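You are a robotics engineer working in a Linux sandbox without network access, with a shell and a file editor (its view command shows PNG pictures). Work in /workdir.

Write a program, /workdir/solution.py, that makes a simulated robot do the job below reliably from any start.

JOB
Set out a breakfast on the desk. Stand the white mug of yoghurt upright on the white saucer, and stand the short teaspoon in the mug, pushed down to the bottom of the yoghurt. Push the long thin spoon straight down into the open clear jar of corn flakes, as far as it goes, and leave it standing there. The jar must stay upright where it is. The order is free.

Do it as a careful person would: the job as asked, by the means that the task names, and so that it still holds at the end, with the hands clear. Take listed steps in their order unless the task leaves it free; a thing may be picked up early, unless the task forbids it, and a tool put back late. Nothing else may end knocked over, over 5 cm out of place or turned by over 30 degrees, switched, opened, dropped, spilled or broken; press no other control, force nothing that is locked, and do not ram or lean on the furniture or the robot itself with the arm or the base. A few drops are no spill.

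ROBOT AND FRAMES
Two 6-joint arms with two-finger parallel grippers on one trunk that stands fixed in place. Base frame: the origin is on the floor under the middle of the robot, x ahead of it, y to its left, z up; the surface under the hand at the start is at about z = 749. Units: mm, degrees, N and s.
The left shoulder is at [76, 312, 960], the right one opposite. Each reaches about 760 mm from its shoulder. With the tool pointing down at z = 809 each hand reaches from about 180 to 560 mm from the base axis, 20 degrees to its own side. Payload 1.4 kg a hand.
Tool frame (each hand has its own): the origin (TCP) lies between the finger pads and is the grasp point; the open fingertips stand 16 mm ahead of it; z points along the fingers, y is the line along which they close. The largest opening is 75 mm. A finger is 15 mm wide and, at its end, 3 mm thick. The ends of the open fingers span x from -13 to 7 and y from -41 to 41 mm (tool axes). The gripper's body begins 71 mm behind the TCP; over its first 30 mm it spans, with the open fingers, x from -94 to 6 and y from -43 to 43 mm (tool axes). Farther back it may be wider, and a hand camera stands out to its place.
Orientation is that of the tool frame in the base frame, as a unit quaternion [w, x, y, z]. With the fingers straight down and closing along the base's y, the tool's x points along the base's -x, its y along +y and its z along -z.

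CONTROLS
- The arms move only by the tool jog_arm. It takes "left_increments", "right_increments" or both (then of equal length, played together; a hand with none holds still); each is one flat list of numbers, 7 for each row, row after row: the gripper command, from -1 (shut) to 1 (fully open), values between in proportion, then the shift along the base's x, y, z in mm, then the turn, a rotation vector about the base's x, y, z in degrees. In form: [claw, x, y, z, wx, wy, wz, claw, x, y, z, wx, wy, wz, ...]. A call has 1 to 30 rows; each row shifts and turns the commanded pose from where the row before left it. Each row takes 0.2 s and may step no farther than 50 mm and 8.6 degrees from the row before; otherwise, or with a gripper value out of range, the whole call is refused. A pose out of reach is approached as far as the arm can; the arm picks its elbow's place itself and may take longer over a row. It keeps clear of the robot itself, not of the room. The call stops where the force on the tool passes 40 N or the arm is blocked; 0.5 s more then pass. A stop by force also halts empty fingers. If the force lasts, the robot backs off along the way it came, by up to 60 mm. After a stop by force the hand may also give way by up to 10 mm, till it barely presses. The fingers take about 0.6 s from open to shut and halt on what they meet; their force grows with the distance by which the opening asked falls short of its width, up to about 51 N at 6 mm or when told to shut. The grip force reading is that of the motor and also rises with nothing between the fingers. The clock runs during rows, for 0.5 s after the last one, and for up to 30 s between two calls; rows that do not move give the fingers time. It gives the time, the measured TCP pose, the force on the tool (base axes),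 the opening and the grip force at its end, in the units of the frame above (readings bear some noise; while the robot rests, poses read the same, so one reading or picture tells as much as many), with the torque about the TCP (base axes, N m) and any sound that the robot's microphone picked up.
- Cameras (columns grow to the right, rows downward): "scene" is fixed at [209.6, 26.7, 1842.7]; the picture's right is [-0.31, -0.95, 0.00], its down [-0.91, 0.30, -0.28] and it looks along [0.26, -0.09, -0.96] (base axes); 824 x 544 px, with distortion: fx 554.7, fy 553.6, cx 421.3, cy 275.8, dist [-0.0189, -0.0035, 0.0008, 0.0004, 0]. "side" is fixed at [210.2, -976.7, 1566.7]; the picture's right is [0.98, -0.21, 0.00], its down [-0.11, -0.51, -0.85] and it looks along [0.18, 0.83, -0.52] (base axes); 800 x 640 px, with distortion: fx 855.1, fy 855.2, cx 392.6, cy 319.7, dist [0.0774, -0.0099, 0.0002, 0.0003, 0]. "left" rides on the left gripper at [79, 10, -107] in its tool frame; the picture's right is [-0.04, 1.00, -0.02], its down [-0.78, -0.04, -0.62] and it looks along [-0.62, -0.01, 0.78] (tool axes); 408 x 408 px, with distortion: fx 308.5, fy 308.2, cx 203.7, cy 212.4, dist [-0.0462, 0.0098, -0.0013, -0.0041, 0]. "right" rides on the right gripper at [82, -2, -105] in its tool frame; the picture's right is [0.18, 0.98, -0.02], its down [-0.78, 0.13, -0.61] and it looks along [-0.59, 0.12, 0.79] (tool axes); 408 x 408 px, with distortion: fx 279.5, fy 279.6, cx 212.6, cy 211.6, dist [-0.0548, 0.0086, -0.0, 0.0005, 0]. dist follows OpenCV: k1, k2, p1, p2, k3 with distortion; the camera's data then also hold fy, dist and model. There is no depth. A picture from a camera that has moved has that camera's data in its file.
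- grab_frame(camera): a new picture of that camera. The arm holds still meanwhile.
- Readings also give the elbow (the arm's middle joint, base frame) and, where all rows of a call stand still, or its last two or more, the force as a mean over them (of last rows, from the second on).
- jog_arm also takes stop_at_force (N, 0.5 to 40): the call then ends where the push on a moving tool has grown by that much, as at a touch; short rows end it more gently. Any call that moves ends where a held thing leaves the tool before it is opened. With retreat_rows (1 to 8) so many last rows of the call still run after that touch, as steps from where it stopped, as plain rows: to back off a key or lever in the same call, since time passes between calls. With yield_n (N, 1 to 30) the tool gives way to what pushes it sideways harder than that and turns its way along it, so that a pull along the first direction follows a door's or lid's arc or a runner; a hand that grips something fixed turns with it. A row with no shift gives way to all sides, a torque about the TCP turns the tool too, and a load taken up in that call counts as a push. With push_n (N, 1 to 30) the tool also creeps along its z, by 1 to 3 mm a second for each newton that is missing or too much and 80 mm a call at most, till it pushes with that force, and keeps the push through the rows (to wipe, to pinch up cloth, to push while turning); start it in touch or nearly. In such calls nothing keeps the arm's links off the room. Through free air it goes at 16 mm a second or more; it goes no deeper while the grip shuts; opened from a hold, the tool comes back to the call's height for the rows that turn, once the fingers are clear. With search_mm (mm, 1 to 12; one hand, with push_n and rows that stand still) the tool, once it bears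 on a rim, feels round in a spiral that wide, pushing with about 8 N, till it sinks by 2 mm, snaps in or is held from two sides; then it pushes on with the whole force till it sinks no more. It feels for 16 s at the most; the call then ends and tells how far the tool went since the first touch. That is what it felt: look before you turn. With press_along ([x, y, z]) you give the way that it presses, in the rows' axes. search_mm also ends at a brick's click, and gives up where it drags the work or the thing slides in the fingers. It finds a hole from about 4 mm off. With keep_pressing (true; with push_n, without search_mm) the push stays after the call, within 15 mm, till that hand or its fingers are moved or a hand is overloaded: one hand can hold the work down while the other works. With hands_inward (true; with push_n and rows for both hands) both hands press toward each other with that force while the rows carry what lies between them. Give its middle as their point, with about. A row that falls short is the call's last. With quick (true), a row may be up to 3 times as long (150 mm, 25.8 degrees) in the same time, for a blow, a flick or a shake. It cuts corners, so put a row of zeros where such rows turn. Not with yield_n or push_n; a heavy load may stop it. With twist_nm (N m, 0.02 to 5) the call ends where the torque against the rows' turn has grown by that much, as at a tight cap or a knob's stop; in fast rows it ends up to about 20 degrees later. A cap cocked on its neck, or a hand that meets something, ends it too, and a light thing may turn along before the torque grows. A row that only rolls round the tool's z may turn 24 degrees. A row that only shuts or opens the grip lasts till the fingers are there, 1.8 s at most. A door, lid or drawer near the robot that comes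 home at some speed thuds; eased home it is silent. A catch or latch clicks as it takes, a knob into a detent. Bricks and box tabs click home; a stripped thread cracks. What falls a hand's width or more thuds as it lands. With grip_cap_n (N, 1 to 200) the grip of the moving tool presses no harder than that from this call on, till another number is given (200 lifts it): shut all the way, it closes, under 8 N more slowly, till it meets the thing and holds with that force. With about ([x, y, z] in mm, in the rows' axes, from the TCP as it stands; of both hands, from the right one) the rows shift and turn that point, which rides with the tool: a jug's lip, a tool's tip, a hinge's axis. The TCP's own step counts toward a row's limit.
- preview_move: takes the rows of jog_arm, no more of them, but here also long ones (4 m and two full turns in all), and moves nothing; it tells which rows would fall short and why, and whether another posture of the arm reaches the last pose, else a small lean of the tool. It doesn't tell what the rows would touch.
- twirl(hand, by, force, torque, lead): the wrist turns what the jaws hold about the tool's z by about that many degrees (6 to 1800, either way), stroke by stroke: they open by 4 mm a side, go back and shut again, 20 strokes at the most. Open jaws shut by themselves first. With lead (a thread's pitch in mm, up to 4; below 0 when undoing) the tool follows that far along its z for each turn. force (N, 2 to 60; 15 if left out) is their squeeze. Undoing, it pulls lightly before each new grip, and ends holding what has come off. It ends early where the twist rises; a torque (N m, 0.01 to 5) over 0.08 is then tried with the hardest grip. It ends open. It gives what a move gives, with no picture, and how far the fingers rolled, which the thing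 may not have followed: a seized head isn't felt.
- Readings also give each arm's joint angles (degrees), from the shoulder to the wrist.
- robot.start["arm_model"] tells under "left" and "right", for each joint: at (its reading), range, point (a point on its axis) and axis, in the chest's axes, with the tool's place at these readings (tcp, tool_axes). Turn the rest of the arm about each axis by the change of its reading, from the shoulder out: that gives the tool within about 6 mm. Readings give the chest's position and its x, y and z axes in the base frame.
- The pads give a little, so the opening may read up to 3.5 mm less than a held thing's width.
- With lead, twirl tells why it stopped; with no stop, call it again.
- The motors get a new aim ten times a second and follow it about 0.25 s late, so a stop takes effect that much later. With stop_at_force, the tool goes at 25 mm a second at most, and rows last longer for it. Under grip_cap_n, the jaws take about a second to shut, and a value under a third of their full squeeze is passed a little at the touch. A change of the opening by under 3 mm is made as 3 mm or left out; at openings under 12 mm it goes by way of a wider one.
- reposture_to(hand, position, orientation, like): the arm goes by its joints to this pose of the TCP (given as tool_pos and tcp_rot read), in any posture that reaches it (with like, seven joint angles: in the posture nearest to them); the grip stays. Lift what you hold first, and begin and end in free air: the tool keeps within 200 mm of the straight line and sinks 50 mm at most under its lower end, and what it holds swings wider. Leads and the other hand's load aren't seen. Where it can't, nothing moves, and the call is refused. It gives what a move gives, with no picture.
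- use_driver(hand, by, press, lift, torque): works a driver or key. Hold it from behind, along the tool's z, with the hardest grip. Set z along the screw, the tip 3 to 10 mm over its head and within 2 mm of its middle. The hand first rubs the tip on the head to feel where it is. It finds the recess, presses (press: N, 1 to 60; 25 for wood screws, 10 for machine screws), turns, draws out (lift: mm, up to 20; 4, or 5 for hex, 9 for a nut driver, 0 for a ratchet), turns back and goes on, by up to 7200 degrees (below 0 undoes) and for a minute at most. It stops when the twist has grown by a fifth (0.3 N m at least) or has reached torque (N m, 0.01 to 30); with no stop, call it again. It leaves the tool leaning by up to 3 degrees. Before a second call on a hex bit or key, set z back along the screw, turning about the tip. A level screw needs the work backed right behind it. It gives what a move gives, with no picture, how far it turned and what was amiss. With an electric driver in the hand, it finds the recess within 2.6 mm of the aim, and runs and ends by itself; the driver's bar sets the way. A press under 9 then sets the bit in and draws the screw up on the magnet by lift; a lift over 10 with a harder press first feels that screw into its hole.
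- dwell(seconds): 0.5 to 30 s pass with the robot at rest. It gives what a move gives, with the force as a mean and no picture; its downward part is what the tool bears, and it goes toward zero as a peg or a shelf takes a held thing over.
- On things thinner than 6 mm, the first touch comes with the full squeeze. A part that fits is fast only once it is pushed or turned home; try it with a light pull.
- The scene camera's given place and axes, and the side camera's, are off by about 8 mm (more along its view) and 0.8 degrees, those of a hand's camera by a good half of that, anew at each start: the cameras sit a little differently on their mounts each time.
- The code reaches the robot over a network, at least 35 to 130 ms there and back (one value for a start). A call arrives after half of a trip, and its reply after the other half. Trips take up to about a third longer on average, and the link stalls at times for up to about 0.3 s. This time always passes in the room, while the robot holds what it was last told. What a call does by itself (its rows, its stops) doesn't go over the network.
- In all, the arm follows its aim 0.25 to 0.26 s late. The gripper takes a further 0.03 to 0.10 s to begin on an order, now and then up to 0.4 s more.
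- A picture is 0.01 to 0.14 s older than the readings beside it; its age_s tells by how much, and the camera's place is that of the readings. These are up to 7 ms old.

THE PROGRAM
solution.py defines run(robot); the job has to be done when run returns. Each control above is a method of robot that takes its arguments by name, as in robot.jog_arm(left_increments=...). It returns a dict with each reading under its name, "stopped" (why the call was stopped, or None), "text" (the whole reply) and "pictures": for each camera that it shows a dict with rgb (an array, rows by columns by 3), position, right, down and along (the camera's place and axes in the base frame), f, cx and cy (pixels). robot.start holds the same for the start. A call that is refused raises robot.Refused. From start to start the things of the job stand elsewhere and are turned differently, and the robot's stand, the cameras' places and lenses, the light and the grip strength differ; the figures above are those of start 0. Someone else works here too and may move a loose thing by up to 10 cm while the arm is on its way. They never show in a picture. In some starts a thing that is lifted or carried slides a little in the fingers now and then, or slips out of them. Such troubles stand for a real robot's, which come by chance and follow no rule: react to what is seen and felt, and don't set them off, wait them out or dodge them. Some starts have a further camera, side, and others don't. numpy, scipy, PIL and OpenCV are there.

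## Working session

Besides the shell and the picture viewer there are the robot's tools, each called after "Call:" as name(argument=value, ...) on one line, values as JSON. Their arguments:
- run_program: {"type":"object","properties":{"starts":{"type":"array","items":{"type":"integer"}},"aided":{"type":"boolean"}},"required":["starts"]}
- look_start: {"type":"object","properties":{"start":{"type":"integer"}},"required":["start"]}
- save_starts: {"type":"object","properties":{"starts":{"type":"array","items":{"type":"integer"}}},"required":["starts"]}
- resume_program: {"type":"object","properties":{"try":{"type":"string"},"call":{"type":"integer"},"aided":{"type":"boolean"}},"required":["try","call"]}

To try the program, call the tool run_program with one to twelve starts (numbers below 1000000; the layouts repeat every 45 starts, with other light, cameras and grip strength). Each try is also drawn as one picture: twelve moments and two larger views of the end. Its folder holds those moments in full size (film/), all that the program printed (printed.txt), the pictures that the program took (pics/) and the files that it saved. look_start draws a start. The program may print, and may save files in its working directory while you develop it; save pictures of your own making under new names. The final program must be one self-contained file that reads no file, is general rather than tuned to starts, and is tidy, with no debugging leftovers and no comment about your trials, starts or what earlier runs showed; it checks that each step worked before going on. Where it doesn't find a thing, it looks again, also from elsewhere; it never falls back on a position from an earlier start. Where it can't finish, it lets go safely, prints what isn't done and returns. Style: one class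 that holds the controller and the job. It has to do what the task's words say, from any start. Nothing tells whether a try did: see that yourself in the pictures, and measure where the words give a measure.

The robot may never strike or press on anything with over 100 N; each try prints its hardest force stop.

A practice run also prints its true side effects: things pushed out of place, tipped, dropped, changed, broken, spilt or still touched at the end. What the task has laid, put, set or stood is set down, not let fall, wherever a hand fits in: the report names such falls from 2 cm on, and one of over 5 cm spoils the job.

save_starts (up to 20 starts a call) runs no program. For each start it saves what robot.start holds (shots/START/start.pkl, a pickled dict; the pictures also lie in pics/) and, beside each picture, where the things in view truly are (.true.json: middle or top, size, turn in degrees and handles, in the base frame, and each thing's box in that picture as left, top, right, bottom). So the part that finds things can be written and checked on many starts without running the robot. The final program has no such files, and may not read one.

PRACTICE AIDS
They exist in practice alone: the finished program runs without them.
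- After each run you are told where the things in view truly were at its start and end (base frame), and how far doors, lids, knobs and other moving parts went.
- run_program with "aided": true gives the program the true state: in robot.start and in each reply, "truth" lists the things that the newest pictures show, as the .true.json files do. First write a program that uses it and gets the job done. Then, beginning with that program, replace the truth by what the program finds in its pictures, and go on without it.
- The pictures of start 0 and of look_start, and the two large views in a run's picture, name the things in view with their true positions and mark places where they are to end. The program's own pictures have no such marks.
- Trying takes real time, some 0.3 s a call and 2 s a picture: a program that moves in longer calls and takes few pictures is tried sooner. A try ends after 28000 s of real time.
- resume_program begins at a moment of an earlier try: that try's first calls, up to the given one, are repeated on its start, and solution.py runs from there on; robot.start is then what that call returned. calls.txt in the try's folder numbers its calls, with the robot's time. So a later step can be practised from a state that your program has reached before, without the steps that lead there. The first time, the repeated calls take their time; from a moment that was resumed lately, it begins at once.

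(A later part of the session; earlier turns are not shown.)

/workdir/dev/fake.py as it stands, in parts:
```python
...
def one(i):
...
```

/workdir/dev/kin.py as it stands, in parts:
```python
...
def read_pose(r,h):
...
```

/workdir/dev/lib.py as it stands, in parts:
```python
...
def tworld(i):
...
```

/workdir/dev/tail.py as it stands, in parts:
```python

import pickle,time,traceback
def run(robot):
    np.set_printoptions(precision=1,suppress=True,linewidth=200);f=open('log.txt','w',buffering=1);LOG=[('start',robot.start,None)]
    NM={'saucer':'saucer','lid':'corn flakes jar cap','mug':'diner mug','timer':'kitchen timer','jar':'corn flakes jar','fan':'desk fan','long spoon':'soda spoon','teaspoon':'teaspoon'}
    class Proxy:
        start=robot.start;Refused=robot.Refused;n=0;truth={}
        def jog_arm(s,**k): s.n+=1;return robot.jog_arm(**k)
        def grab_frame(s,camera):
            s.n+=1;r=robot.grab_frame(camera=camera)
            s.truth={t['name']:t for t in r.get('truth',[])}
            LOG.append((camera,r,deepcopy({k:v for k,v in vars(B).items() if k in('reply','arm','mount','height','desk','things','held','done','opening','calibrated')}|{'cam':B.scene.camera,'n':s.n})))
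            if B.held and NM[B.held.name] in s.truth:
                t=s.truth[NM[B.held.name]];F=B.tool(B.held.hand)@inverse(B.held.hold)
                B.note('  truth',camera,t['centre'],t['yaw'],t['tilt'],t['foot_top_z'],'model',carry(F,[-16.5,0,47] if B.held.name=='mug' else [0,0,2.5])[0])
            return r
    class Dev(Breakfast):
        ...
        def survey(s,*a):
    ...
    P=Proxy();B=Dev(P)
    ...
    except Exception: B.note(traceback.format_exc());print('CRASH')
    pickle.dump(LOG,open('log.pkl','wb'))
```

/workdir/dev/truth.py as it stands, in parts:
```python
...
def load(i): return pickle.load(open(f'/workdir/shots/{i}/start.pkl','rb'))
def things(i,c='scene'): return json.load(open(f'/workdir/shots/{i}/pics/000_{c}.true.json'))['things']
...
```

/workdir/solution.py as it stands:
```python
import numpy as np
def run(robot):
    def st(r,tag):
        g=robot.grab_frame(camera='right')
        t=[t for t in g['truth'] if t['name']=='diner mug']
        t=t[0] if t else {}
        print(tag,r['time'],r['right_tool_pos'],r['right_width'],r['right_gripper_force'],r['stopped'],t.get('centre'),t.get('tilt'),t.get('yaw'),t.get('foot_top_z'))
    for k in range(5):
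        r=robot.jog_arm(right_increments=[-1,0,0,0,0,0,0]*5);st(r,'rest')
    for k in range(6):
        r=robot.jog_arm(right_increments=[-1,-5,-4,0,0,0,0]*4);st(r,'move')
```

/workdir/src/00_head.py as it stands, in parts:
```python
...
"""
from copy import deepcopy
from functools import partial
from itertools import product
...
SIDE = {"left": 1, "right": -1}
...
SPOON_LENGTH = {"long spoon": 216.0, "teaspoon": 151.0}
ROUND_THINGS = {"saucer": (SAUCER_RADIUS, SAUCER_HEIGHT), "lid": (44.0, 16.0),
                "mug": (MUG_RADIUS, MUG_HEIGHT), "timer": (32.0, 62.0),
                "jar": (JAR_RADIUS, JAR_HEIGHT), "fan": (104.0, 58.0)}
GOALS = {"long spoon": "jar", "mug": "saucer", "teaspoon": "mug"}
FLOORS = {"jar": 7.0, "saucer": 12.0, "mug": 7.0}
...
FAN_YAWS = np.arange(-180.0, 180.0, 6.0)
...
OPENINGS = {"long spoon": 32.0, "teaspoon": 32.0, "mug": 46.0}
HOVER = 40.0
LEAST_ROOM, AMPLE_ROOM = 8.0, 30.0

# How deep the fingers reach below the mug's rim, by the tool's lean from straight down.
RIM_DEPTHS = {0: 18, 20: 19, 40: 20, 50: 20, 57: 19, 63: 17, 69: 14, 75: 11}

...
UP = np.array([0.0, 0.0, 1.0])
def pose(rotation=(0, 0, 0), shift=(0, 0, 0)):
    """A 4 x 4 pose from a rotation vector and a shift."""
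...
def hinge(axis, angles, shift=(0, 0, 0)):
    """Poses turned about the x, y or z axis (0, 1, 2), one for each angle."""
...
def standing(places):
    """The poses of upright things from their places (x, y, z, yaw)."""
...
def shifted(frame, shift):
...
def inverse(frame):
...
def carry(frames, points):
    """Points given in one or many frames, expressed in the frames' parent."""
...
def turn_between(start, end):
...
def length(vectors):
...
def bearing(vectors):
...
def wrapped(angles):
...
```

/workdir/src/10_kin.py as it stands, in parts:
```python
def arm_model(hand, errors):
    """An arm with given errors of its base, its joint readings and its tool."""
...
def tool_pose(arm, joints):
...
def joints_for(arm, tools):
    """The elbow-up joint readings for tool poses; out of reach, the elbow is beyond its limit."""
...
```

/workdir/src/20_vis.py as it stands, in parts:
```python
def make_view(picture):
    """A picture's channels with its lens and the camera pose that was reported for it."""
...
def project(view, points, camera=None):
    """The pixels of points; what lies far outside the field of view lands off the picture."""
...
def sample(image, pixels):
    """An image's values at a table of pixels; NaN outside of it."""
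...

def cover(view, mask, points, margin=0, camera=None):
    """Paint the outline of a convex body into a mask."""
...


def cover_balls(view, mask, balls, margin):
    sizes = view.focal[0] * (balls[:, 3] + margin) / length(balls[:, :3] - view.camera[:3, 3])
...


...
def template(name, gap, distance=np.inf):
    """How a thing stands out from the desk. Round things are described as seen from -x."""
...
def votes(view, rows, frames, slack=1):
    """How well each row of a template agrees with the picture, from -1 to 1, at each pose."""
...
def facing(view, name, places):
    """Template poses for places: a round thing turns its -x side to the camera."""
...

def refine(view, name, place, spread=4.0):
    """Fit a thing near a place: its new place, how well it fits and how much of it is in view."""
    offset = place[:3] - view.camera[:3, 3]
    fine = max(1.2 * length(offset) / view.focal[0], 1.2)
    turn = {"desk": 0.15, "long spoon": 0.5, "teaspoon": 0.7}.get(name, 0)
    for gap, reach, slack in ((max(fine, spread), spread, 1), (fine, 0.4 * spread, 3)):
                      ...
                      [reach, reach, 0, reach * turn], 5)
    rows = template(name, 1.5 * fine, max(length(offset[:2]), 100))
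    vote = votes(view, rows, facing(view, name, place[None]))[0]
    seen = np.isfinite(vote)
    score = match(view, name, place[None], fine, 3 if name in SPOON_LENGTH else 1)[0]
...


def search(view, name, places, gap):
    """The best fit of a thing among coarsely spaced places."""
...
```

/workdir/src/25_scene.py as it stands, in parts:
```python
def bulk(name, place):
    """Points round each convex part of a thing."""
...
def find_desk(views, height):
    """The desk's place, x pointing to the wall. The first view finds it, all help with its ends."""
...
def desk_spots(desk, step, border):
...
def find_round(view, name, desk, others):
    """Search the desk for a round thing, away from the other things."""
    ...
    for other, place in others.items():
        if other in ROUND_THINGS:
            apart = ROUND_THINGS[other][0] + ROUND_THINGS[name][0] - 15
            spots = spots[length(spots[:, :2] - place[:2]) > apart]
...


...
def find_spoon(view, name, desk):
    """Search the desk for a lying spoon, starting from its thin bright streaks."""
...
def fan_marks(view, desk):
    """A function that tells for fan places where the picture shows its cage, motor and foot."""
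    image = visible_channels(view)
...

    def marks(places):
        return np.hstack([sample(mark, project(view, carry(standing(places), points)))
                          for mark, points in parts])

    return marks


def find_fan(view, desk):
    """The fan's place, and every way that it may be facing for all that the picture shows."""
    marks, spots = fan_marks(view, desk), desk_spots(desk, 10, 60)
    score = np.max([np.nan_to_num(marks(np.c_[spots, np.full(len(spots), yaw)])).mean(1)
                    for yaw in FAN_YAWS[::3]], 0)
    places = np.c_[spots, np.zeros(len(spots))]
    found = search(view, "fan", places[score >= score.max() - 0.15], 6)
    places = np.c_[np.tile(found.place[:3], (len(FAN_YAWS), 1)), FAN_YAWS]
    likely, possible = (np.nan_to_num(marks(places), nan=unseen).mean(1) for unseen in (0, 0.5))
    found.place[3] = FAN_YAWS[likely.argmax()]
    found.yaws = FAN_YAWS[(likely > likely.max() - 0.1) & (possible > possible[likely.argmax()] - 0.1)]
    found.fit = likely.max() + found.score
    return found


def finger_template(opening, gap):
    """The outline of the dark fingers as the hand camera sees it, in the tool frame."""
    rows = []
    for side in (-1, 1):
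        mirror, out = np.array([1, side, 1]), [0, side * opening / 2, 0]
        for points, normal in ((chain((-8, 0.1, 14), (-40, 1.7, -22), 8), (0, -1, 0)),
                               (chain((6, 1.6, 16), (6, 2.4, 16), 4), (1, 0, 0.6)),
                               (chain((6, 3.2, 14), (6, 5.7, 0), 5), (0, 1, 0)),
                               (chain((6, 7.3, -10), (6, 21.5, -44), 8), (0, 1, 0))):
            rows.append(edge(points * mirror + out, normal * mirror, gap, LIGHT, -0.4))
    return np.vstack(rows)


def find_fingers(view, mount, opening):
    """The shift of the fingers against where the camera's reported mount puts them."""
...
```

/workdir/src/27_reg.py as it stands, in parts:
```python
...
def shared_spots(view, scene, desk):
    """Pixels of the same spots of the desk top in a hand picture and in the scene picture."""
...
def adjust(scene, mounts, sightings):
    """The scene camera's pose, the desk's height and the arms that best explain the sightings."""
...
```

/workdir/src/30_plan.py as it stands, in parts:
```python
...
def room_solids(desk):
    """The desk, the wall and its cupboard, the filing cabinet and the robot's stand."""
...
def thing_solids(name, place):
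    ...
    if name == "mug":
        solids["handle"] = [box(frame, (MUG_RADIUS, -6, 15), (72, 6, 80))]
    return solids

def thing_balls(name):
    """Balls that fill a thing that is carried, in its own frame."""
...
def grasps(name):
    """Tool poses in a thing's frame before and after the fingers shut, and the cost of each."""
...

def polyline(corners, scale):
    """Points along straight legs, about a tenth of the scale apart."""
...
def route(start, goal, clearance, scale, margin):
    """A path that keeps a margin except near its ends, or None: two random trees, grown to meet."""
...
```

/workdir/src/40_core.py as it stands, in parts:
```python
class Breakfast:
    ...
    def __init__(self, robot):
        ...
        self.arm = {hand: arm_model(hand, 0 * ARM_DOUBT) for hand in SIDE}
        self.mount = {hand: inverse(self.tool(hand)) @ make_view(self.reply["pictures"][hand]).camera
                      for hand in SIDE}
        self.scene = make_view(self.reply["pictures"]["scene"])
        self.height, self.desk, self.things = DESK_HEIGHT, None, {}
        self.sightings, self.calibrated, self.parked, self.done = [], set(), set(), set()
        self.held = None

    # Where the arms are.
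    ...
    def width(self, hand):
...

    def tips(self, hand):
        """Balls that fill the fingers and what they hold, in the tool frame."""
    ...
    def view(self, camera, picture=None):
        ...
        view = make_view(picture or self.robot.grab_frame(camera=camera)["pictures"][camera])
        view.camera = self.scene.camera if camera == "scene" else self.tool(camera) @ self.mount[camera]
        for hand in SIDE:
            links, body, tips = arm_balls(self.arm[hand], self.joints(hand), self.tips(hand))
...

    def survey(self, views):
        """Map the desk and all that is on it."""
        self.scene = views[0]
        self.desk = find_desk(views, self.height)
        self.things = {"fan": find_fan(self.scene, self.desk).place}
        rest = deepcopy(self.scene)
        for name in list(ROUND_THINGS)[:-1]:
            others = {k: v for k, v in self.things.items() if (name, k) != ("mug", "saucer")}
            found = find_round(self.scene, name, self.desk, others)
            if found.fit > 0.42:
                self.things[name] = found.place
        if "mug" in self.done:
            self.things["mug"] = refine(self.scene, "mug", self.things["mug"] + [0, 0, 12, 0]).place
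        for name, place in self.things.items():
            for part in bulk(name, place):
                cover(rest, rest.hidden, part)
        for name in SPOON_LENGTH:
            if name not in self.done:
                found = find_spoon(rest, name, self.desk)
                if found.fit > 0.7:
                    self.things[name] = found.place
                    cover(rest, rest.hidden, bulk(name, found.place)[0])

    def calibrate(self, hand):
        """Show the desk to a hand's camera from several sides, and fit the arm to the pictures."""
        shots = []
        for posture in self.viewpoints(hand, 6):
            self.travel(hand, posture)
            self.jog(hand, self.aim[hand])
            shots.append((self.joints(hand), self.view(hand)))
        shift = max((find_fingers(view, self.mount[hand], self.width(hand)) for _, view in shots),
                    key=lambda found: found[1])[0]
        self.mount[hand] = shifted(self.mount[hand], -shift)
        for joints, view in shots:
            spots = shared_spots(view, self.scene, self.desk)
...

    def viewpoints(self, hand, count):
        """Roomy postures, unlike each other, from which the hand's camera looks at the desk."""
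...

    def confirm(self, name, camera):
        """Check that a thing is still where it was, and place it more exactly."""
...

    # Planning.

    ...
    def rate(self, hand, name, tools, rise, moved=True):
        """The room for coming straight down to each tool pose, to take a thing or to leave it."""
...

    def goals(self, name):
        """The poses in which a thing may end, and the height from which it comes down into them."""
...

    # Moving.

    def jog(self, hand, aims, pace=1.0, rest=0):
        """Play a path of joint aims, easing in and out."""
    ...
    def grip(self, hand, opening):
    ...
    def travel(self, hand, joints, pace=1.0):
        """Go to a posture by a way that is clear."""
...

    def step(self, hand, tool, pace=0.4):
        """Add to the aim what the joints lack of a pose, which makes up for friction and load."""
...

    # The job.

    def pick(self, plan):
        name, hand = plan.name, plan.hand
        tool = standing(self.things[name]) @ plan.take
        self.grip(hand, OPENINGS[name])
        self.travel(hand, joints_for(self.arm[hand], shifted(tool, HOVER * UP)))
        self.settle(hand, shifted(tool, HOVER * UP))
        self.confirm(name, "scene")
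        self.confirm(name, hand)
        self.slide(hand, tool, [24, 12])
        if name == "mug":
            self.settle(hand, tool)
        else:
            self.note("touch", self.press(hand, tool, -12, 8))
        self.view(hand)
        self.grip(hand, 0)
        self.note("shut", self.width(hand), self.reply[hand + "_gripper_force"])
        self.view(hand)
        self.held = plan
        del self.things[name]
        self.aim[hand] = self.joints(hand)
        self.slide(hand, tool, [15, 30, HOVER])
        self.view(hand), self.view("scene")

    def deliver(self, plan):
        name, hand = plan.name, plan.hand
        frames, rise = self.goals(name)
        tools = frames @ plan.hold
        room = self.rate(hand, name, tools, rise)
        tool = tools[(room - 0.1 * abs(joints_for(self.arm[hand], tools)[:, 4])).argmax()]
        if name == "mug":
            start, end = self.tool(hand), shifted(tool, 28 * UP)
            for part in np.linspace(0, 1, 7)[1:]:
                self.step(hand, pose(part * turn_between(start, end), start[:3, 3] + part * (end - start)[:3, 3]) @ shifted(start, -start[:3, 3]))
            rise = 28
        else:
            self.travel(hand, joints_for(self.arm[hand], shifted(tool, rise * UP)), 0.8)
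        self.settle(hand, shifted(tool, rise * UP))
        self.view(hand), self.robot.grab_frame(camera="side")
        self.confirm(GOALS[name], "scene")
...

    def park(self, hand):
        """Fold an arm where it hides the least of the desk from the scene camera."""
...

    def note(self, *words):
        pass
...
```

```bash
cd /workdir && cp -r src dev/src_v1 && python3 - <<'EOF'
import re
p='src/40_core.py';s=open(p).read()
head=s[:s.index("    def survey(self, views):")]
head=head.replace('''        self.mount = {hand: inverse(self.tool(hand)) @ make_view(self.reply["pictures"][hand]).camera
                      for hand in SIDE}
        self.scene = make_view(self.reply["pictures"]["scene"])
''','''        pictures = self.reply["pictures"]
        self.mount = {hand: inverse(self.tool(hand)) @ make_view(pictures[hand]).camera
                      for hand in SIDE}
        self.scene = make_view(pictures["scene"])
''').replace('''        self.held = None
''','''        self.tries, self.alarms, self.held = Counter(), Counter(), None
        self.first_views = [self.view(camera, pictures[camera]) for camera in ("scene", *SIDE)]
''').replace('''        view.camera = self.scene.camera if camera == "scene" else self.tool(camera) @ self.mount[camera]
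''','''        view.camera = (self.tool(camera) @ self.mount[camera] if camera in SIDE
                       else self.scene.camera)
''').replace('''    def tips(self, hand):''','''    def above(self, hand, tool):
        return self.tool(hand)[2, 3] - tool[2, 3]

    def tips(self, hand):''')
viewpoints=s[s.index("    def viewpoints("):s.index("    def confirm(")]
solids=s[s.index("    # Planning."):s.index("    def goals(")]
moving=s[s.index("    # Moving."):s.index("    def step(")]
park=s[s.index("    def park("):s.index("    def note(")]
new=head+'''    def survey(self, views):
        """Map the desk and what is on it; further views help where the scene view fails."""
        self.scene = views[0]
        self.desk = find_desk([self.scene] + self.first_views[1:], self.height)
        self.things = {"fan": find_fan(self.scene, self.desk)}
        for name in [*ROUND_THINGS][:-1] + [*SPOON_LENGTH]:
            for view in views:
                place = find_thing(view, name, self.desk, self.things)
                if place is not None:
                    self.things[name] = place
                    break

    def calibrate(self, hand):
        """Show the desk to a hand's camera from several sides, and fit the arm to the pictures."""
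        shots = []
        for posture in self.viewpoints(hand, 6):
            self.travel(hand, posture)
            self.jog(hand, self.aim[hand])
            shots.append((self.joints(hand), self.view(hand)))
        shift = max((find_fingers(view, self.mount[hand], self.width(hand)) for _, view in shots),
                    key=lambda found: found[1])[0]
        self.mount[hand] = shifted(self.mount[hand], -shift)
        for joints, view in shots:
            spots = shared_spots(view, self.scene, self.desk)
            if spots:
                self.sightings.append((hand, joints, view, *spots))
        self.scene.camera, self.height, self.arm = adjust(self.scene, self.mount, self.sightings)
        if sum(sighting[0] == hand for sighting in self.sightings) >= 4:
            self.calibrated.add(hand)
        for joints, view in shots:
            view.camera = tool_pose(self.arm[hand], joints) @ self.mount[hand]
        return [view for _, view in shots]

'''+viewpoints+'''    def confirm(self, names):
        """Check by the scene camera that these things have stayed where they were."""
        view = self.view("scene")
        for name in names:
            before, now = (outline_votes(one, name, self.things[name]) for one in (self.scene, view))
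            telling = (before > 0.6) & np.isfinite(now)
            self.note("confirm", name, telling.sum(), now[telling].mean() if telling.any() else 0)
            if telling.sum() >= 8 and now[telling].mean() < 0.45 and self.alarms[name] < 3:
                self.alarms[name] += 1
                raise RuntimeError(f"the {name} is no longer where it was")

    def close_look(self, hand, name):
        """Place a thing more exactly by the camera of the hand that hovers over it."""
        found = refine(self.view(hand), name, self.things[name])
        self.note("close look", name, found.place - self.things[name], found.fit, found.seen)
        if name == "mug":
            return
        if found.seen > 0.25 and found.fit < 0.45:
            raise RuntimeError(f"the {name} is not under the hand")

'''+solids+'''    def goal(self, name):
        """The poses in which a thing may end, and the height from which it comes down into them."""
        host = GOALS[name]
        frames = hinge(2, np.arange(0, 360, 10), self.things[host][:3] + FLOORS[host] * UP)
        if name == "mug":
            return frames, CARRY_HEIGHT - FLOORS[host]
        return (frames @ hinge(1, 90, SPOON_LENGTH[name] / 2 * UP),
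                ROUND_THINGS[host][1] - FLOORS[host] + 25)

    def elbow_room(self, name, frames):
        """How far a thing would be from the other things in each of these poses."""
        parts = [part for other, place in self.things.items() if other != name
                 for parts in thing_solids(other, place).values() for part in parts]
        balls = thing_balls(name)
        return (distance(parts, carry(frames, balls[:, :3])) - balls[:, 3]).min(-1)

    def free_poses(self, name):
        """Poses on the desk in which a thing would be free and in sight of the scene camera."""
        spots, yaws = desk_spots(self.desk, 35, 45), np.arange(0, 360, 15)
        frames = hinge(2, np.tile(yaws, len(spots)), np.repeat(spots, len(yaws), 0))
        frames = frames[self.elbow_room(name, frames) > 20]
        points = carry(frames, thing_balls(name)[:, :3] * [1, 1, 0])
        on_desk = distance(room_solids(self.desk)["desk"], points - 100 * UP) < -35
        view = without(self.scene, {k: place for k, place in self.things.items() if k != name})
        in_sight = sample(np.float32(view.hidden), project(view, points)) == 0
        return frames[(on_desk & in_sight).all(1)]

    def options(self, hand, name):
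        """Every grasp of a thing, with the room that a hand has to take it and to finish."""
        takes, holds, costs = grasps(name)
        origin, (frames, rise) = standing(self.things[name]), self.goal(name)
        taking = self.rate(hand, name, origin @ takes, HOVER, moved=False)
        turned = self.elbow_room(name, origin @ takes @ inverse(holds))
        taking[turned < min(self.elbow_room(name, origin), 0) - 6] = -99
        unique, index = np.unique(holds, axis=0, return_inverse=True)
        ending = self.rate(hand, name, frames[:, None] @ unique, rise).max(0)[index.ravel()]
        return SimpleNamespace(hand=hand, takes=takes, holds=holds, taking=taking, ending=ending,
                               costs=costs + 3 * (hand not in self.calibrated))

    def plans(self, name):
        """Ways to bring a thing to its goal or, if those are tight, to a better place first."""
        def plan(option, k, value, frames, rise):
            return SimpleNamespace(name=name, hand=option.hand, take=option.takes[k], worth=value,
                                   hold=option.holds[k], origin=standing(self.things[name]),
                                   frames=frames, rise=rise, final=len(frames) > 1)

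        options, plans = [self.options(hand, name) for hand in SIDE], []
        for option in options:
            values = worth(np.minimum(option.taking, option.ending), option.costs)
            plans.append(plan(option, values.argmax(), values.max(), *self.goal(name)))
        if max(one.worth for one in plans) > AMPLE_ROOM - 2 * DETOUR_COST:
            return plans
        stops = self.free_poses(name)

        def stop_values(option, rooms):
            for k in best_few(option.holds, worth(rooms, option.costs)):
                room = self.rate(option.hand, name, stops @ option.holds[k], HOVER)
                yield k, worth(np.minimum(room, rooms[k]), option.costs[k]) + 0.05 * room

        onward = np.full(len(stops), -999.0)
        for option in options:
            for _, values in stop_values(option, option.ending):
                onward = np.maximum(onward, values)
        way = length(stops[:, :3, 3] - self.things[name][:3])
        for option in options:
            for k, values in stop_values(option, option.taking):
                best = (values + onward - 0.01 * way).argmax()
                value = min(values[best], onward[best]) - DETOUR_COST
                plans.append(plan(option, k, value, stops[[best]], HOVER))
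        return plans

'''+moving+'''    def step(self, hand, tool):
        """Add to the aim what the joints lack of a pose, which makes up for friction and load."""
        lack = joints_for(self.arm[hand], tool) - self.joints(hand)
        self.jog(hand, self.aim[hand] + lack, 0.4)
        self.note("   step", self.tool(hand)[:3, 3] - tool[:3, 3], turn_between(tool, self.tool(hand)),
                  "z %.1f" % (self.tool(hand)[2, 3] - self.height), self.reply[hand + "_contact_force"], self.width(hand))

    def settle(self, hand, tool, within=2.0):
        for _ in range(5):
            now = self.tool(hand)
            if max(length((now - tool)[:3, 3]), 2.5 * length(turn_between(now, tool))) < within:
                break
            self.step(hand, tool)

    def slide(self, hand, tool, goal, firmness=40):
        """Follow the vertical through a pose to a height above it. False if the tool stalls over
        so many mm of aim on the way."""
        way, stalled = np.sign(goal - self.above(hand, tool)), 0
        while way * (goal - (height := self.above(hand, tool))) > 2:
            stride = min(np.clip(height / 2, 6, 18) if way < 0 else 18, abs(goal - height))
            self.step(hand, shifted(tool, (height + way * stride) * UP))
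            stalled = max(stalled + stride - 1.5 * way * (self.above(hand, tool) - height), 0)
            if stalled > firmness:
                return False
        return True

    def relax(self, hand):
        """Stop pushing or bearing a load: the aim is left just high enough to carry the arm."""
        self.jog(hand, joints_for(self.arm[hand], shifted(self.tool(hand), 8 * UP)), 0.4)

    def glide(self, hand, goal):
        """Carry the mug upright and as low as it can go, until it is above a pose."""
        hold = self.held.hold
        start, end = (np.r_[frame[:2, 3], bearing(frame[:2, 0])]
                      for frame in (self.tool(hand) @ inverse(hold), goal))
        end[2] = start[2] + wrapped(end[2] - start[2])
        room = self.room(hand, ("desk", "saucer", "lid", *set(SPOON_LENGTH) - self.done))

        def tools(places):
            return standing(np.insert(places, 2, self.height + height, axis=1)) @ hold

        for height, margin in product((CARRY_HEIGHT, 90, 180), (22, 14, LEAST_ROOM)):
            path = route(start, end, lambda places: room(joints_for(self.arm[hand], tools(places))),
                         np.array([80.0, 80, 25]), margin)
            if path is not None:
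                self.slide(hand, tools(path)[0], 0, 90)
                for tool in tools(path[::-3][::-1]):
                    self.settle(hand, tool, 8)
                return
        raise RuntimeError("no clear way for the mug")

'''+park+'''    # The job.

    def pick(self, plan):
        name, hand = plan.name, plan.hand
        tool = plan.origin @ plan.take
        self.grip(hand, OPENINGS[name])
        self.travel(hand, joints_for(self.arm[hand], shifted(tool, HOVER * UP)))
        self.settle(hand, shifted(tool, HOVER * UP), 3)
        self.confirm(set(FLOORS) & set(self.things))
        self.close_look(hand, name)
        if not self.slide(hand, tool, 0 if name == "mug" else 10):
            raise RuntimeError(f"the fingers don't get down to the {name}")
        if name in SPOON_LENGTH:
            self.slide(hand, tool, -14, 8)
        self.note("down", self.above(hand, tool))
        self.grip(hand, 0)
        self.note("shut", self.width(hand), self.reply[hand + "_gripper_force"])
        self.held = plan
        del self.things[name]
        if not 3 < self.width(hand) < 19:
            self.release(HOVER)
            raise RuntimeError(f"the fingers have no proper hold of the {name}")
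        self.relax(hand)
        self.slide(hand, tool, CARRY_HEIGHT, 120)
        self.view(hand)

    def set_down(self, frames, rise, host=None):
        """Bring what is held into the roomiest of some poses, press it home and let it go."""
        name, hand, hold = self.held.name, self.held.hand, self.held.hold
        strain = abs(joints_for(self.arm[hand], frames @ hold)[:, 4])
        frame = frames[(self.rate(hand, name, frames @ hold, rise) - 0.1 * strain).argmax()]
        tool = frame @ hold
        if name == "mug":
            self.glide(hand, frame)
        else:
            self.travel(hand, joints_for(self.arm[hand], shifted(tool, rise * UP)), 0.8)
        self.settle(hand, shifted(tool, rise * UP), 3)
        if host:
            self.confirm([host])
        self.view(hand)
        if not self.slide(hand, tool, 10) and self.above(hand, tool) > 25:
            self.slide(hand, tool, rise, 120)
            raise RuntimeError(f"the {name} meets something on its way down")
        self.slide(hand, tool, -25, 20 if host and name != "mug" else 10)
        self.note("bottom", self.above(hand, tool))
        self.view(hand)
        self.relax(hand)
        self.release(max(rise, HOVER))

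    def release(self, rise):
        """Open the hand if the thing is still in it, and draw the fingers up and away."""
        plan, self.held = self.held, None
        tool = self.tool(plan.hand)
        frame = tool @ inverse(plan.hold)
        self.things[plan.name] = np.r_[frame[:2, 3], self.height, bearing(frame[:2, 0])]
        if self.width(plan.hand) > 1:
            self.grip(plan.hand, OPENINGS[plan.name])
        self.slide(plan.hand, tool, rise)

    def put_back(self):
        """Free the hand after a step has gone wrong."""
        hand = self.held.hand
        if self.width(hand) > 1:
            try:
                return self.set_down(self.held.origin[None], CARRY_HEIGHT)
            except RuntimeError:
                if self.held and self.width(hand) > 1:
                    self.slide(hand, self.tool(hand), -400, 30)
        if self.held:
            self.release(HOVER)

    def look(self, views=()):
        """Fold the arms away, map the desk anew and see what is done."""
        for hand in SIDE:
            if hand not in self.parked:
                self.park(hand)
        self.survey([self.view("scene"), *views])
        self.done -= set(SPOON_LENGTH) & set(self.things)
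        if "mug" in self.done:
            self.things["mug"] = self.things["saucer"] + [0, 0, 12, 0]

    def advance(self, name):
        """Take the next step that brings a thing toward its goal."""
        needed = {name, GOALS[name]}
        if needed - set(self.things):
            self.look([view for hand in SIDE for view in self.calibrate(hand)])
        for missing in needed - set(self.things):
            raise RuntimeError(f"the {missing} is nowhere to be seen")
        plan = max(self.plans(name), key=lambda one: one.worth)
        self.note("plan", name, plan.hand, plan.final, plan.worth, plan.take[:3, 2], plan.take[:3, 3])
        if plan.worth < -90:
            raise RuntimeError(f"no hand has room to bring the {name} to the {GOALS[name]}")
        if plan.hand not in self.calibrated:
            self.calibrate(plan.hand)
            return
        self.pick(plan)
        self.set_down(plan.frames, plan.rise, GOALS[name] if plan.final else None)
        if plan.final:
            self.done.add(name)

    def note(self, *words):
        pass

    def run(self):
        self.survey(self.first_views[:1])
        for _ in range(len(GOALS) * (MOST_TRIES + 1)):
            try:
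                if self.held:
                    self.put_back()
                self.look()
                todo = [name for name in GOALS
                        if name not in self.done and self.tries[name] < MOST_TRIES]
                if not todo:
                    break
                self.tries[todo[0]] += 1
                self.advance(todo[0])
            except (RuntimeError, self.robot.Refused) as trouble:
                self.note("TROUBLE", trouble)
                print(f"Taking a new look: {trouble}")
        for name in GOALS:
            if name not in self.done:
                print(f"Not done: the {name} has not been brought to the {GOALS[name]}.")

'''
open(p,'w').write(new)

p='src/00_head.py';s=open(p).read()
s=s.replace("from copy import deepcopy\n","from collections import Counter\n")
s=s.replace("HOVER = 40.0\n","HOVER, CARRY_HEIGHT = 40.0, 35.0\n").replace("LEAST_ROOM, AMPLE_ROOM = 8.0, 30.0\n","LEAST_ROOM, AMPLE_ROOM = 8.0, 30.0\nDETOUR_COST = 8.0\nMOST_TRIES = 9\n")
open(p,'w').write(s)

p='src/25_scene.py';s=open(p).read()
a=s.index("def find_fan(");b=s.index("def finger_template")
s=s[:a]+'''def find_fan(view, desk):
    marks, spots = fan_marks(view, desk), desk_spots(desk, 10, 60)
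    score = np.max([marks(np.c_[spots, np.full(len(spots), yaw)]) for yaw in FAN_YAWS[::3]], 0)
    places = np.c_[spots, np.zeros(len(spots))]
    foot = search(view, "fan", places[score >= score.max() - 0.15], 6).place[:3]
    places = np.c_[np.tile(foot, (len(FAN_YAWS), 1)), FAN_YAWS]
    return places[marks(places).argmax()]


def without(view, things):
    """A copy of a view in which these things are masked."""
    hidden = view.hidden.copy()
    for name, place in things.items():
        for part in bulk(name, place):
            cv2.fillConvexPoly(hidden, cv2.convexHull(np.int32(project(view, part).round())), 1)
    return SimpleNamespace(**{**vars(view), "hidden": hidden})


def find_thing(view, name, desk, others):
    """The place of a thing beside the others, or None if the view doesn't show it."""
    if name in SPOON_LENGTH:
        found = find_spoon(without(view, others), name, desk)
        return found.place if found.fit > 0.7 and found.seen > 0.4 else None
    found = find_round(view, name, desk, others)
    return found.place if found.fit > 0.42 else None


'''+s[b:]
s=s.replace('''        return np.hstack([sample(mark, project(view, carry(standing(places), points)))
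                          for mark, points in parts])
''','''        values = [sample(mark, project(view, carry(standing(places), points)))
                  for mark, points in parts]
        return np.nan_to_num(np.hstack(values)).mean(1)
''').replace("tells for fan places where the picture shows its cage, motor and foot","tells for fan places how well the picture shows cage, motor and foot")
s=s.replace("        if other in ROUND_THINGS:\n","        if other in ROUND_THINGS and other != GOALS.get(name):\n")
open(p,'w').write(s)

p='src/20_vis.py';s=open(p).read()
a=s.index("def cover(view");b=s.index("def cover_balls")
s=s[:a]+s[b:]
s=s.replace('''def refine(view, name, place, spread=4.0):''','''def finest_gap(view, place):
    return max(1.2 * length(place[:3] - view.camera[:3, 3]) / view.focal[0], 1.2)


def outline_votes(view, name, place):
    distance = max(length(place[:2] - view.camera[:2, 3]), 100)
    rows = template(name, 1.5 * finest_gap(view, place), distance)
    return votes(view, rows, facing(view, name, place[None]))[0]


def refine(view, name, place, spread=4.0):''').replace('''    offset = place[:3] - view.camera[:3, 3]
    fine = max(1.2 * length(offset) / view.focal[0], 1.2)
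''','''    fine = finest_gap(view, place)
''').replace('''    rows = template(name, 1.5 * fine, max(length(offset[:2]), 100))
    vote = votes(view, rows, facing(view, name, place[None]))[0]
''','''    vote = outline_votes(view, name, place)
''')
open(p,'w').write(s)

p='src/30_plan.py';s=open(p).read()
s=s.replace('solids["handle"]','solids["mug handle"]')
s=s.replace('''def polyline(''','''def worth(rooms, costs):
    return np.where(rooms > LEAST_ROOM, rooms - costs, -999.0)


def best_few(holds, values):
    """The indices of some good grasps that are unlike each other."""
    for _ in range(7):
        best = values.argmax()
        if values[best] > -90:
            yield best
        values = np.where(abs(holds - holds[best])[:, :3, :3].max((1, 2)) < 0.3, -999, values)


def polyline(''')
open(p,'w').write(s)

p='dev/tail.py';s=open(p).read()
s=s.replace("import pickle,time,traceback","import pickle,time,traceback\nfrom copy import deepcopy")
s=s.replace("def jog_arm(s,**k): s.n+=1;return robot.jog_arm(**k)","""def jog_arm(s,**k):
            s.n+=1;r=robot.jog_arm(**k);h=list(k)[0].split('_')[0]
            JOG.append((s.n,h,B.aim[h].copy(),len(k[h+'_increments'])//7,{a:b for a,b in r.items() if a.startswith(h)},B.held and B.held.name));return r""")
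s=s.replace("LOG=[('start',robot.start,None)]","LOG=[('start',robot.start,None)];JOG=[]").replace("[-16.5,0,47]","[16.5,0,47]")
s=s.replace("    pickle.dump(LOG,open('log.pkl','wb'))","    pickle.dump(LOG,open('log.pkl','wb'));pickle.dump(JOG,open('jog.pkl','wb'))")
s=s.replace("'model',carry(F,[16.5,0,47] if B.held.name=='mug' else [0,0,2.5])[0])","'model',carry(F,[16.5,0,47] if B.held.name=='mug' else [0,0,2.5])[0],F[:3,0]*100)")
open(p,'w').write(s)
EOF
cat dev/fake.py dev/truth.py; grep -n "cover(" src/*.py; python3 --version
```

```text
from lib import *
class Fake:
    class Refused(Exception): pass
    def __init__(s,i):
        s.start=TR.load(i);s.r=dict(s.start);s.T={h:TR.read_pose(s.start,h) for h in SIDE};s.n=0;s.rows=0;s.worst=(99,)
        import t10
        desk,T=tworld(i);s.S=room_solids(desk)
        for n,p in T.items(): s.S.update(thing_solids(n,p))
        if 'fan' in T: s.S['fan']=t10.fan(T['fan'])
    def grab_frame(s,camera): return s.start
    def jog_arm(s,**k):
        s.n+=1
        for h in SIDE:
            for r in np.reshape(k.get(h+'_increments',[]),(-1,7)):
                T=s.T[h];s.T[h]=pose(r[4:],T[:3,3]+r[1:4])@shifted(T,-T[:3,3]);q=joints_for(h,s.T[h]);s.rows+=1
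                B=np.vstack(arm_balls(h,q,finger_balls(75)))[2:]
                s.worst=min([s.worst]+[(round(float((distance(v,B[:,:3])-B[:,3]).min())),n,h,s.rows) for n,v in s.S.items()])
                q[[0,4,5]]*=-SIDE[h];q[4]+=90;s.r[h+'_joint angles']=np.insert(q,2,0)
        s.r['stopped']=None;return dict(s.r)
def one(i):
    t0=time.time();R=Fake(i);B=Breakfast(R);P=R.start['pictures']
    B.survey([B.view(c,P[c]) for c in ('scene','left','right')]);t1=time.time()
    c0=[clearance(h,B.joints(h)[None],finger_balls(75),R.S)[0] for h in SIDE]
    try:
        for h in SIDE: B.park(h)
    except RuntimeError as e: return f'{i} {e}'
    return f'{i} {time.time()-t1:.1f}s rows {R.rows} start {np.array(c0)} worst {R.worst} {B.aim["left"][:2]} {B.aim["right"][:2]}' if R.worst[0]<30 or R.rows>60 or time.time()-t1>4 else None
if __name__=='__main__':
    from multiprocessing import Pool
    print('\n'.join(filter(None,Pool(2).map(one,[i for i in TR.STARTS if i<45]))))
import numpy as np, cv2, pickle, json
from scipy.optimize import least_squares
from kin import *
A=np.linspace(0,2*np.pi,72,endpoint=False)
def ring(r,z,cx=0): return np.c_[cx+r*np.cos(A),r*np.sin(A),np.full(len(A),z)]
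def spoon(L): return np.r_[np.c_[L/2-19+19*np.cos(A),11.5*np.sin(A),np.full(len(A),2.5)],[[-L/2,5,0],[-L/2,-5,0],[-L/2,5,3],[-L/2,-5,3]]]
MODEL={'saucer':np.r_[ring(72,20),ring(35,0)],'corn flakes jar cap':np.r_[ring(44,0),ring(44,16)],'corn flakes jar':np.r_[ring(47,0),ring(50,4),ring(50,122),ring(42,150)],
 'diner mug':np.r_[ring(39,0,-16.5),ring(39,94,-16.5),[[55,0,49],[48,0,70],[48,0,28]]],'teaspoon':spoon(151),'soda spoon':spoon(216),'kitchen timer':np.r_[ring(31,0),ring(31,34)]}
def campose(p): 
    R=np.c_[p['right'],p['down'],p['along']];u,_,v=np.linalg.svd(R);return pose(u@v,p['position'])
def proj(p,C,X):
    Y=(X-C[:3,3])@C[:3,:3];x=Y[:,0]/Y[:,2];y=Y[:,1]/Y[:,2];k1,k2,p1,p2,k3=p['dist'];r=x*x+y*y;d=1+k1*r+k2*r*r
    return np.c_[p['f']*(x*d+2*p1*x*y+p2*(r+2*x*x))+p['cx'],p['fy']*(y*d+p1*(r+2*y*y)+2*p2*x*y)+p['cy']]
def pts(t): return MODEL[t['name']]@rv([0,0,t['yaw']]).T+[t['centre'][0],t['centre'][1],t['foot_top_z'][0]]
def boxres(p,C,things):
    out=[];H,W=p['rgb'].shape[:2]
    for t in things:
        if t['name'] in MODEL and 'box' in t and t.get('tilt',0)==0:
            b=np.array(t['box'],float)
            if b[0]<-30 or b[1]<-30 or b[2]>W+30 or b[3]>H+30: continue
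            u=proj(p,C,pts(t));out.append(np.r_[u.min(0),u.max(0)]-b)
    return np.array(out).reshape(-1,4)
def truecam(p,things):
    C0=campose(p)
    f=lambda x:pose(rv(x[:3])@C0[:3,:3],C0[:3,3]+x[3:])
    s=least_squares(lambda x:np.r_[boxres(p,f(x),things).ravel(),x[:3]/10,x[3:]/30],np.zeros(6),loss='soft_l1')
    return f(s.x),boxres(p,f(s.x),things)
STARTS=[i for i in list(range(46))+[65,83] if i not in (23,25)]
def load(i): return pickle.load(open(f'/workdir/shots/{i}/start.pkl','rb'))
def things(i,c='scene'): return json.load(open(f'/workdir/shots/{i}/pics/000_{c}.true.json'))['things']
def allthings(i):
    d={}
    for c in ['left','right','side','scene']:
        d.update({t['name']:t for t in things(i,c)})
    return d
def deskframe(d):
    t=d['desk drawer'];c=np.array(t['centre']);h=np.array(t['handles'][0]);a=np.degrees(np.arctan2(c[1]-h[1],c[0]-h[0]))
    return pose(rv([0,0,a]),[c[0],c[1],d['saucer']['foot_top_z'][0]])
def ortho(p,C,F,x0,x1,y0,y1,s):
    xs=np.arange(x1,x0,-s);ys=np.arange(y1,y0,-s);Y,X=np.meshgrid(ys,xs)
    P=np.c_[X.ravel(),Y.ravel(),np.zeros(X.size)]@F[:3,:3].T+F[:3,3]
    u=proj(p,C,P).astype(np.float32).reshape(*X.shape,2)
    return cv2.remap(p['rgb'],u,None,cv2.INTER_CUBIC)
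Python 3.13.15
```

```bash
cd /workdir/dev && cat > fake.py <<'EOF'
from lib import *
import io,contextlib
class Fake:
    class Refused(Exception): pass
    def __init__(s,i):
        s.start=TR.load(i);s.r=dict(s.start);s.T={h:TR.read_pose(s.start,h) for h in SIDE};s.n=0;s.rows=0
    def grab_frame(s,camera): return s.start
    def jog_arm(s,**k):
        s.n+=1
        for h in SIDE:
            for r in np.reshape(k.get(h+'_increments',[]),(-1,7)):
                T=s.T[h];s.T[h]=pose(r[4:],T[:3,3]+r[1:4])@shifted(T,-T[:3,3]);s.rows+=1
                s.r[h+'_width']=max(10,(r[0]+1)*37.5)
            q=joints_for(arm_model(h,0*ARM_DOUBT),s.T[h])
            q[[0,4,5]]*=-SIDE[h];q[4]+=90;s.r[h+'_joint angles']=np.insert(q,2,0)
        s.r['stopped']=None;return dict(s.r)
class Sim(Breakfast):
    def survey(s,v): s.desk=s.D;s.height=s.D[2];s.things={k:v.copy() for k,v in s.W.items()};s.scene=v[0]
    def calibrate(s,h):
        v=s.viewpoints(h,6);s.out.append(f'cal{h[0]}'+('' if len(v)==6 else f'({len(v)})'))
        for p in v: s.travel(h,p)
        s.calibrated.add(h)
    def confirm(s,names):
        if len(names)==1:
            n=names[0];s.out.append('v%d'%np.isfinite(outline_votes(s.view('scene'),n,s.things[n])).sum())
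    def close_look(s,h,n): pass
    def slide(s,h,t,g,f=0): return super().slide(h,t,max(g,0),99)
    def release(s,rise):
        p=s.held;super().release(rise)
        if p.final and p.name!='mug' and rise>45: del s.W[p.name]
        else: s.W[p.name]=s.things[p.name]+[0,0,12*p.final,0]
    def glide(s,h,g):
        z=[];st=s.step
        s.step=lambda h,t:(st(h,t),z.append((t@inverse(s.held.hold))[2,3]-s.height))
        try: super().glide(h,g)
        finally: del s.step
        if z and max(z)>50: s.out.append('HIGH%d'%max(z))
    def note(s,*w):
        if w[0]=='plan' and w[2] in s.calibrated: s.out.append(f'|{w[1][0]}{w[2][0].upper()}{"" if w[3] else "~"}{w[4]:.0f}')
        if w[0]=='TROUBLE': s.out.append(f'!{w[1]}')
def make(i):
    R=Fake(i);B=Sim(R);B.D,B.W=tworld(i);B.out=[];return R,B
def one(i):
    t0=time.time();R,B=make(i)
    with contextlib.redirect_stdout(io.StringIO()): B.run()
    return f'{i} {time.time()-t0:.0f}s {len(B.done)} '+' '.join(B.out)[:200]
if __name__=='__main__':
    from multiprocessing import Pool
    for o in Pool(2).imap(one,[int(a) for a in sys.argv[1:]] or [i for i in TR.STARTS if i<45]): print(o,flush=True)
EOF
export OMP_NUM_THREADS=1 OPENBLAS_NUM_THREADS=1; timeout 570 python3 fake.py 0 1 2 3
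```

```text
0 9s 3 call |lL~20 |lL30 v11 calr |mR22 v34 |tR30 v39
1 7s 3 calr |lR~-10 |lR12 v0 |mR17 v24 |tR~21 |tR30 v39
2 6s 3 call |lL30 v19 calr |mR22 v32 |tR30 v49
3 5s 3 call |lL~12 |lL30 v37 calr |mR19 v22 |tL28 v34
```

```bash
cd /workdir/dev && export OMP_NUM_THREADS=1 OPENBLAS_NUM_THREADS=1; timeout 570 python3 fake.py | tail -n +5
```

```text
4 7s 3 call |lL28 v20 calr |mR20 v28 |tL~24 |tR30 v38
5 7s 3 call |lL25 v39 calr |mR20 v38 |tL28 v51
6 6s 3 call |lL30 v17 calr |mR22 v36 |tR~24 |tR30 v49
7 8s 3 call |lL~18 |lL30 v39 calr |mR20 v22 |tR30 v22
8 6s 3 call |lL23 v34 calr |mR5 v32 |tR~24 |tR30 v28
9 5s 3 calr |lR~5 |lR30 v39 |mR22 v40 |tR30 v54
10 7s 3 call |lL~24 |lL30 v7 calr |mR20 v36 |tR30 v54
11 5s 3 call |lL25 v0 calr |mR22 v50 |tR30 v55
12 4s 3 calr |lR~-1 |lR16 v36 |mR17 v32 |tR25 v55
13 5s 3 call |lL27 v18 calr |mR19 v18 |tR30 v31
14 7s 3 call |lL~22 |lL30 v38 calr |mR16 v26 |tL30 v46
15 5s 3 call |lL25 v19 calr |mR22 v46 |tR~24 |tR30 v54
16 6s 3 call |lL~13 calr |lR30 v35 |mR22 v38 |tL25 v13
17 6s 3 call |lL24 v19 calr |mR22 v26 |tR30 v50
18 5s 3 call |lL25 v12 calr |mR20 v28 |tR30 v52
19 14s 2 call |lL~24 |lL30 v38 |mL-999 !no hand has room to bring the mug to the saucer |mL-999 !no hand has room to bring the mug to the saucer |mL-999 !no hand has room to bring the mug to the saucer |mL-999
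20 4s 3 call |lL~12 |lL30 v21 |mL21 v4 |tL18 v29
21 5s 3 call |lL~22 |lL30 v21 calr |mR19 v32 |tR22 v3
22 5s 3 call |lL18 v22 calr |mR22 v36 |tR~20 |tR30 v53
24 4s 3 calr |lR30 v27 |mR20 v34 |tR~16 |tR30 v41
26 6s 3 call |lL21 v18 calr |mR22 v52 |tL23 v2
27 4s 3 call |lL24 v19 calr |mR19 v44 |tR30 v50
28 3s 3 calr |lR21 v39 |mR22 v52 |tR30 v54
29 5s 3 call |lL28 v37 calr |mR19 v8 |tR25 v22
30 7s 3 call |lL22 v35 calr |mR22 v32 |tR30 v27
31 5s 3 calr |lR~11 |lR28 v23 |mR20 v34 |tR22 v54
32 4s 3 calr |lR~17 |lR28 v34 |mR22 v38 |tR30 v55
33 5s 3 call |lL26 v37 calr |mR17 v16 |tR30 v0
34 4s 3 call |lL28 v21 |mL16 v24 |tL16 v0
35 3s 3 calr |lR25 v31 |mR22 v46 |tR18 v55
36 5s 3 call |lL30 v15 calr |mR20 v38 |tR30 v54
37 5s 3 calr |lR~8 |lR30 v38 |mR22 v46 |tR~24 |tR30 v47
38 3s 3 calr |lR28 v38 |mR22 v40 |tR30 v19
39 6s 3 call |lL22 v12 calr |mR15 v40 |tR30 v37
40 3s 3 call |lL30 v29 calr |mR20 v36 |tR30 v39
41 6s 3 call |lL28 v38 calr |mR20 v12 |tR30 v2
42 3s 3 calr |lR25 v31 |mR20 v38 |tR30 v54
43 6s 3 call |lL22 v18 calr |mR19 v32 |tR28 v0
44 7s 3 call |lL~16 |lL30 v38 calr |mR22 v34 |tR24 v43
```

```bash
cd /workdir && cat src/*.py dev/tail.py > solution.py && python3 -c "import ast;ast.parse(open('solution.py').read())"
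```

```text
(no output)
```

Call:
run_program(starts=[2,42], aided=true)

```text
start 2: the program ran to its end; ended at 384 s after 211 calls; force stops 0; side effects: none; picture: runs/012_start2/film.png
truly, at the start (base frame, mm): diner mug middle [659.0, -238.0, 804.0], turned -142.0 degrees; saucer middle [482.0, -241.0, 768.0], turned 0.0 degrees; teaspoon middle [321.0, -176.0, 759.0], turned -116.0 degrees; soda spoon middle [361.0, 38.0, 759.0], turned 70.0 degrees; corn flakes jar middle [566.0, -34.0, 832.0], turned -168.0 degrees; dial middle [416.0, -411.0, 805.0], turned to 0.0 degrees (shut 0.0, open 355.0); kitchen timer middle [416.0, -411.0, 774.0], turned -64.0 degrees; desk fan speed dial middle [582.0, 259.0, 804.0], turned to 0.0 degrees (shut 0.0, open 120.0); desk fan middle [624.0, 202.0, 956.0], turned -144.0 degrees; desk fan vanes middle [599.0, 236.0, 1022.0], turned to 0.0 degrees (shut 0.0, open 180.0); desk drawer middle [449.0, -85.0, 649.0], slid to 0.0 (shut 0.0, open 300.0); corn flakes jar cap middle [697.0, -53.0, 765.0], turned -158.0 degrees
truly, at the end (base frame, mm): diner mug middle [475.0, -255.0, 813.0], turned -127.0 degrees; saucer middle [482.0, -241.0, 768.0], turned 0.0 degrees; teaspoon middle [485.0, -242.0, 848.0], turned 55.0 degrees; soda spoon middle [567.0, -37.0, 869.0], turned 154.0 degrees; corn flakes jar middle [566.0, -34.0, 832.0], turned -168.0 degrees; dial middle [416.0, -411.0, 805.0], turned to 0.0 degrees (shut 0.0, open 355.0); kitchen timer middle [416.0, -411.0, 774.0], turned -64.0 degrees; desk fan vanes middle [599.0, 236.0, 1022.0], turned to 0.0 degrees (shut 0.0, open 180.0); desk fan speed dial middle [582.0, 259.0, 804.0], turned to 0.0 degrees (shut 0.0, open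 120.0); desk fan middle [624.0, 202.0, 956.0], turned -144.0 degrees
truly, parts that move: dial turns from 0 (shut) to 355 (open) degrees: 0 at the start, 0 to 0 on the way, 0 at the end; desk fan speed dial turns from 0 (shut) to 120 (open) degrees: 0 at the start, 0 to 0 on the way, 0 at the end; desk fan vanes turns from 0 (shut) to 180 (open) degrees: 0 at the start, 0 to 0 on the way, 0 at the end; desk drawer slides from 0 (shut) to 300 (open) mm: 0 at the start, 0 to 0 on the way, 0 at the end; first aid cabinet door turns from 0 (shut) to 105 (open) degrees: 0 at the start, 0 to 0 on the way, 0 at the end; permit file drawer slides from 0 (shut) to 360 (open) mm: 0 at the start, 0 to 0 on the way, 0 at the end
Taking a new look: stopped in row 3 (right hand): the held thing left the tool; the commanded pose is now the measured one

start 42: the program ran to its end; ended at 470 s after 262 calls; force stops 0; side effects: none; picture: runs/012_start42/film.png
truly, at the start (base frame, mm): diner mug middle [734.0, -195.0, 796.0], turned -46.0 degrees; saucer middle [526.0, -208.0, 760.0], turned -146.0 degrees; teaspoon middle [356.0, -180.0, 751.0], turned -40.0 degrees; soda spoon middle [386.0, -20.0, 751.0], turned -11.0 degrees; corn flakes jar middle [587.0, 16.0, 824.0], turned -12.0 degrees; dial middle [407.0, -357.0, 797.0], turned to 0.0 degrees (shut 0.0, open 355.0); kitchen timer middle [407.0, -357.0, 766.0], turned -72.0 degrees; desk fan speed dial middle [623.0, 197.0, 796.0], turned to 0.0 degrees (shut 0.0, open 120.0); desk fan middle [667.0, 252.0, 948.0], turned -38.0 degrees; desk fan vanes middle [641.0, 219.0, 1014.0], turned to 0.0 degrees (shut 0.0, open 180.0); permit file drawer middle [436.0, -678.0, 791.0], slid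 to 0.0 (shut 0.0, open 360.0); desk drawer middle [451.0, 22.0, 641.0], slid to 0.0 (shut 0.0, open 300.0); sales ledger middle [516.0, -679.0, 1001.0], turned -174.0 degrees
truly, at the end (base frame, mm): diner mug middle [542.0, -216.0, 805.0], turned -45.0 degrees; saucer middle [526.0, -208.0, 760.0], turned -146.0 degrees; teaspoon middle [529.0, -207.0, 840.0], turned 134.0 degrees; soda spoon middle [572.0, 7.0, 856.0], turned 33.0 degrees; corn flakes jar middle [587.0, 16.0, 824.0], turned -12.0 degrees; dial middle [407.0, -357.0, 797.0], turned to 0.0 degrees (shut 0.0, open 355.0); kitchen timer middle [407.0, -357.0, 766.0], turned -72.0 degrees; desk fan vanes middle [641.0, 219.0, 1014.0], turned to 0.0 degrees (shut 0.0, open 180.0); sales ledger middle [516.0, -679.0, 1001.0], turned -174.0 degrees; permit file drawer middle [436.0, -678.0, 791.0], slid to 0.0 (shut 0.0, open 360.0); desk fan middle [667.0, 252.0, 948.0], turned -38.0 degrees
truly, parts that move: dial turns from 0 (shut) to 355 (open) degrees: 0 at the start, 0 to 0 on the way, 0 at the end; desk fan speed dial turns from 0 (shut) to 120 (open) degrees: 0 at the start, 0 to 0 on the way, 0 at the end; desk fan vanes turns from 0 (shut) to 180 (open) degrees: 0 at the start, 0 to 0 on the way, 0 at the end; permit file drawer slides from 0 (shut) to 360 (open) mm: 0 at the start, 0 to 0 on the way, 0 at the end; desk drawer slides from 0 (shut) to 300 (open) mm: 0 at the start, 0 to 0 on the way, 0 at the end; first aid cabinet door turns from 0 (shut) to 105 (open) degrees: 0 at the start, 0 to 0 on the way, 0 at the end
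Taking a new look: stopped in row 4 (right hand): the held thing left the tool; the commanded pose is now the measured one
Taking a new look: the fingers have no proper hold of the long spoon
Taking a new look: stopped in row 3 (right hand): the held thing left the tool; the commanded pose is now the measured one
Taking a new look: stopped in row 3 (right hand): the held thing left the tool; the commanded pose is now the measured one
Taking a new look: the fingers have no proper hold of the long spoon
```

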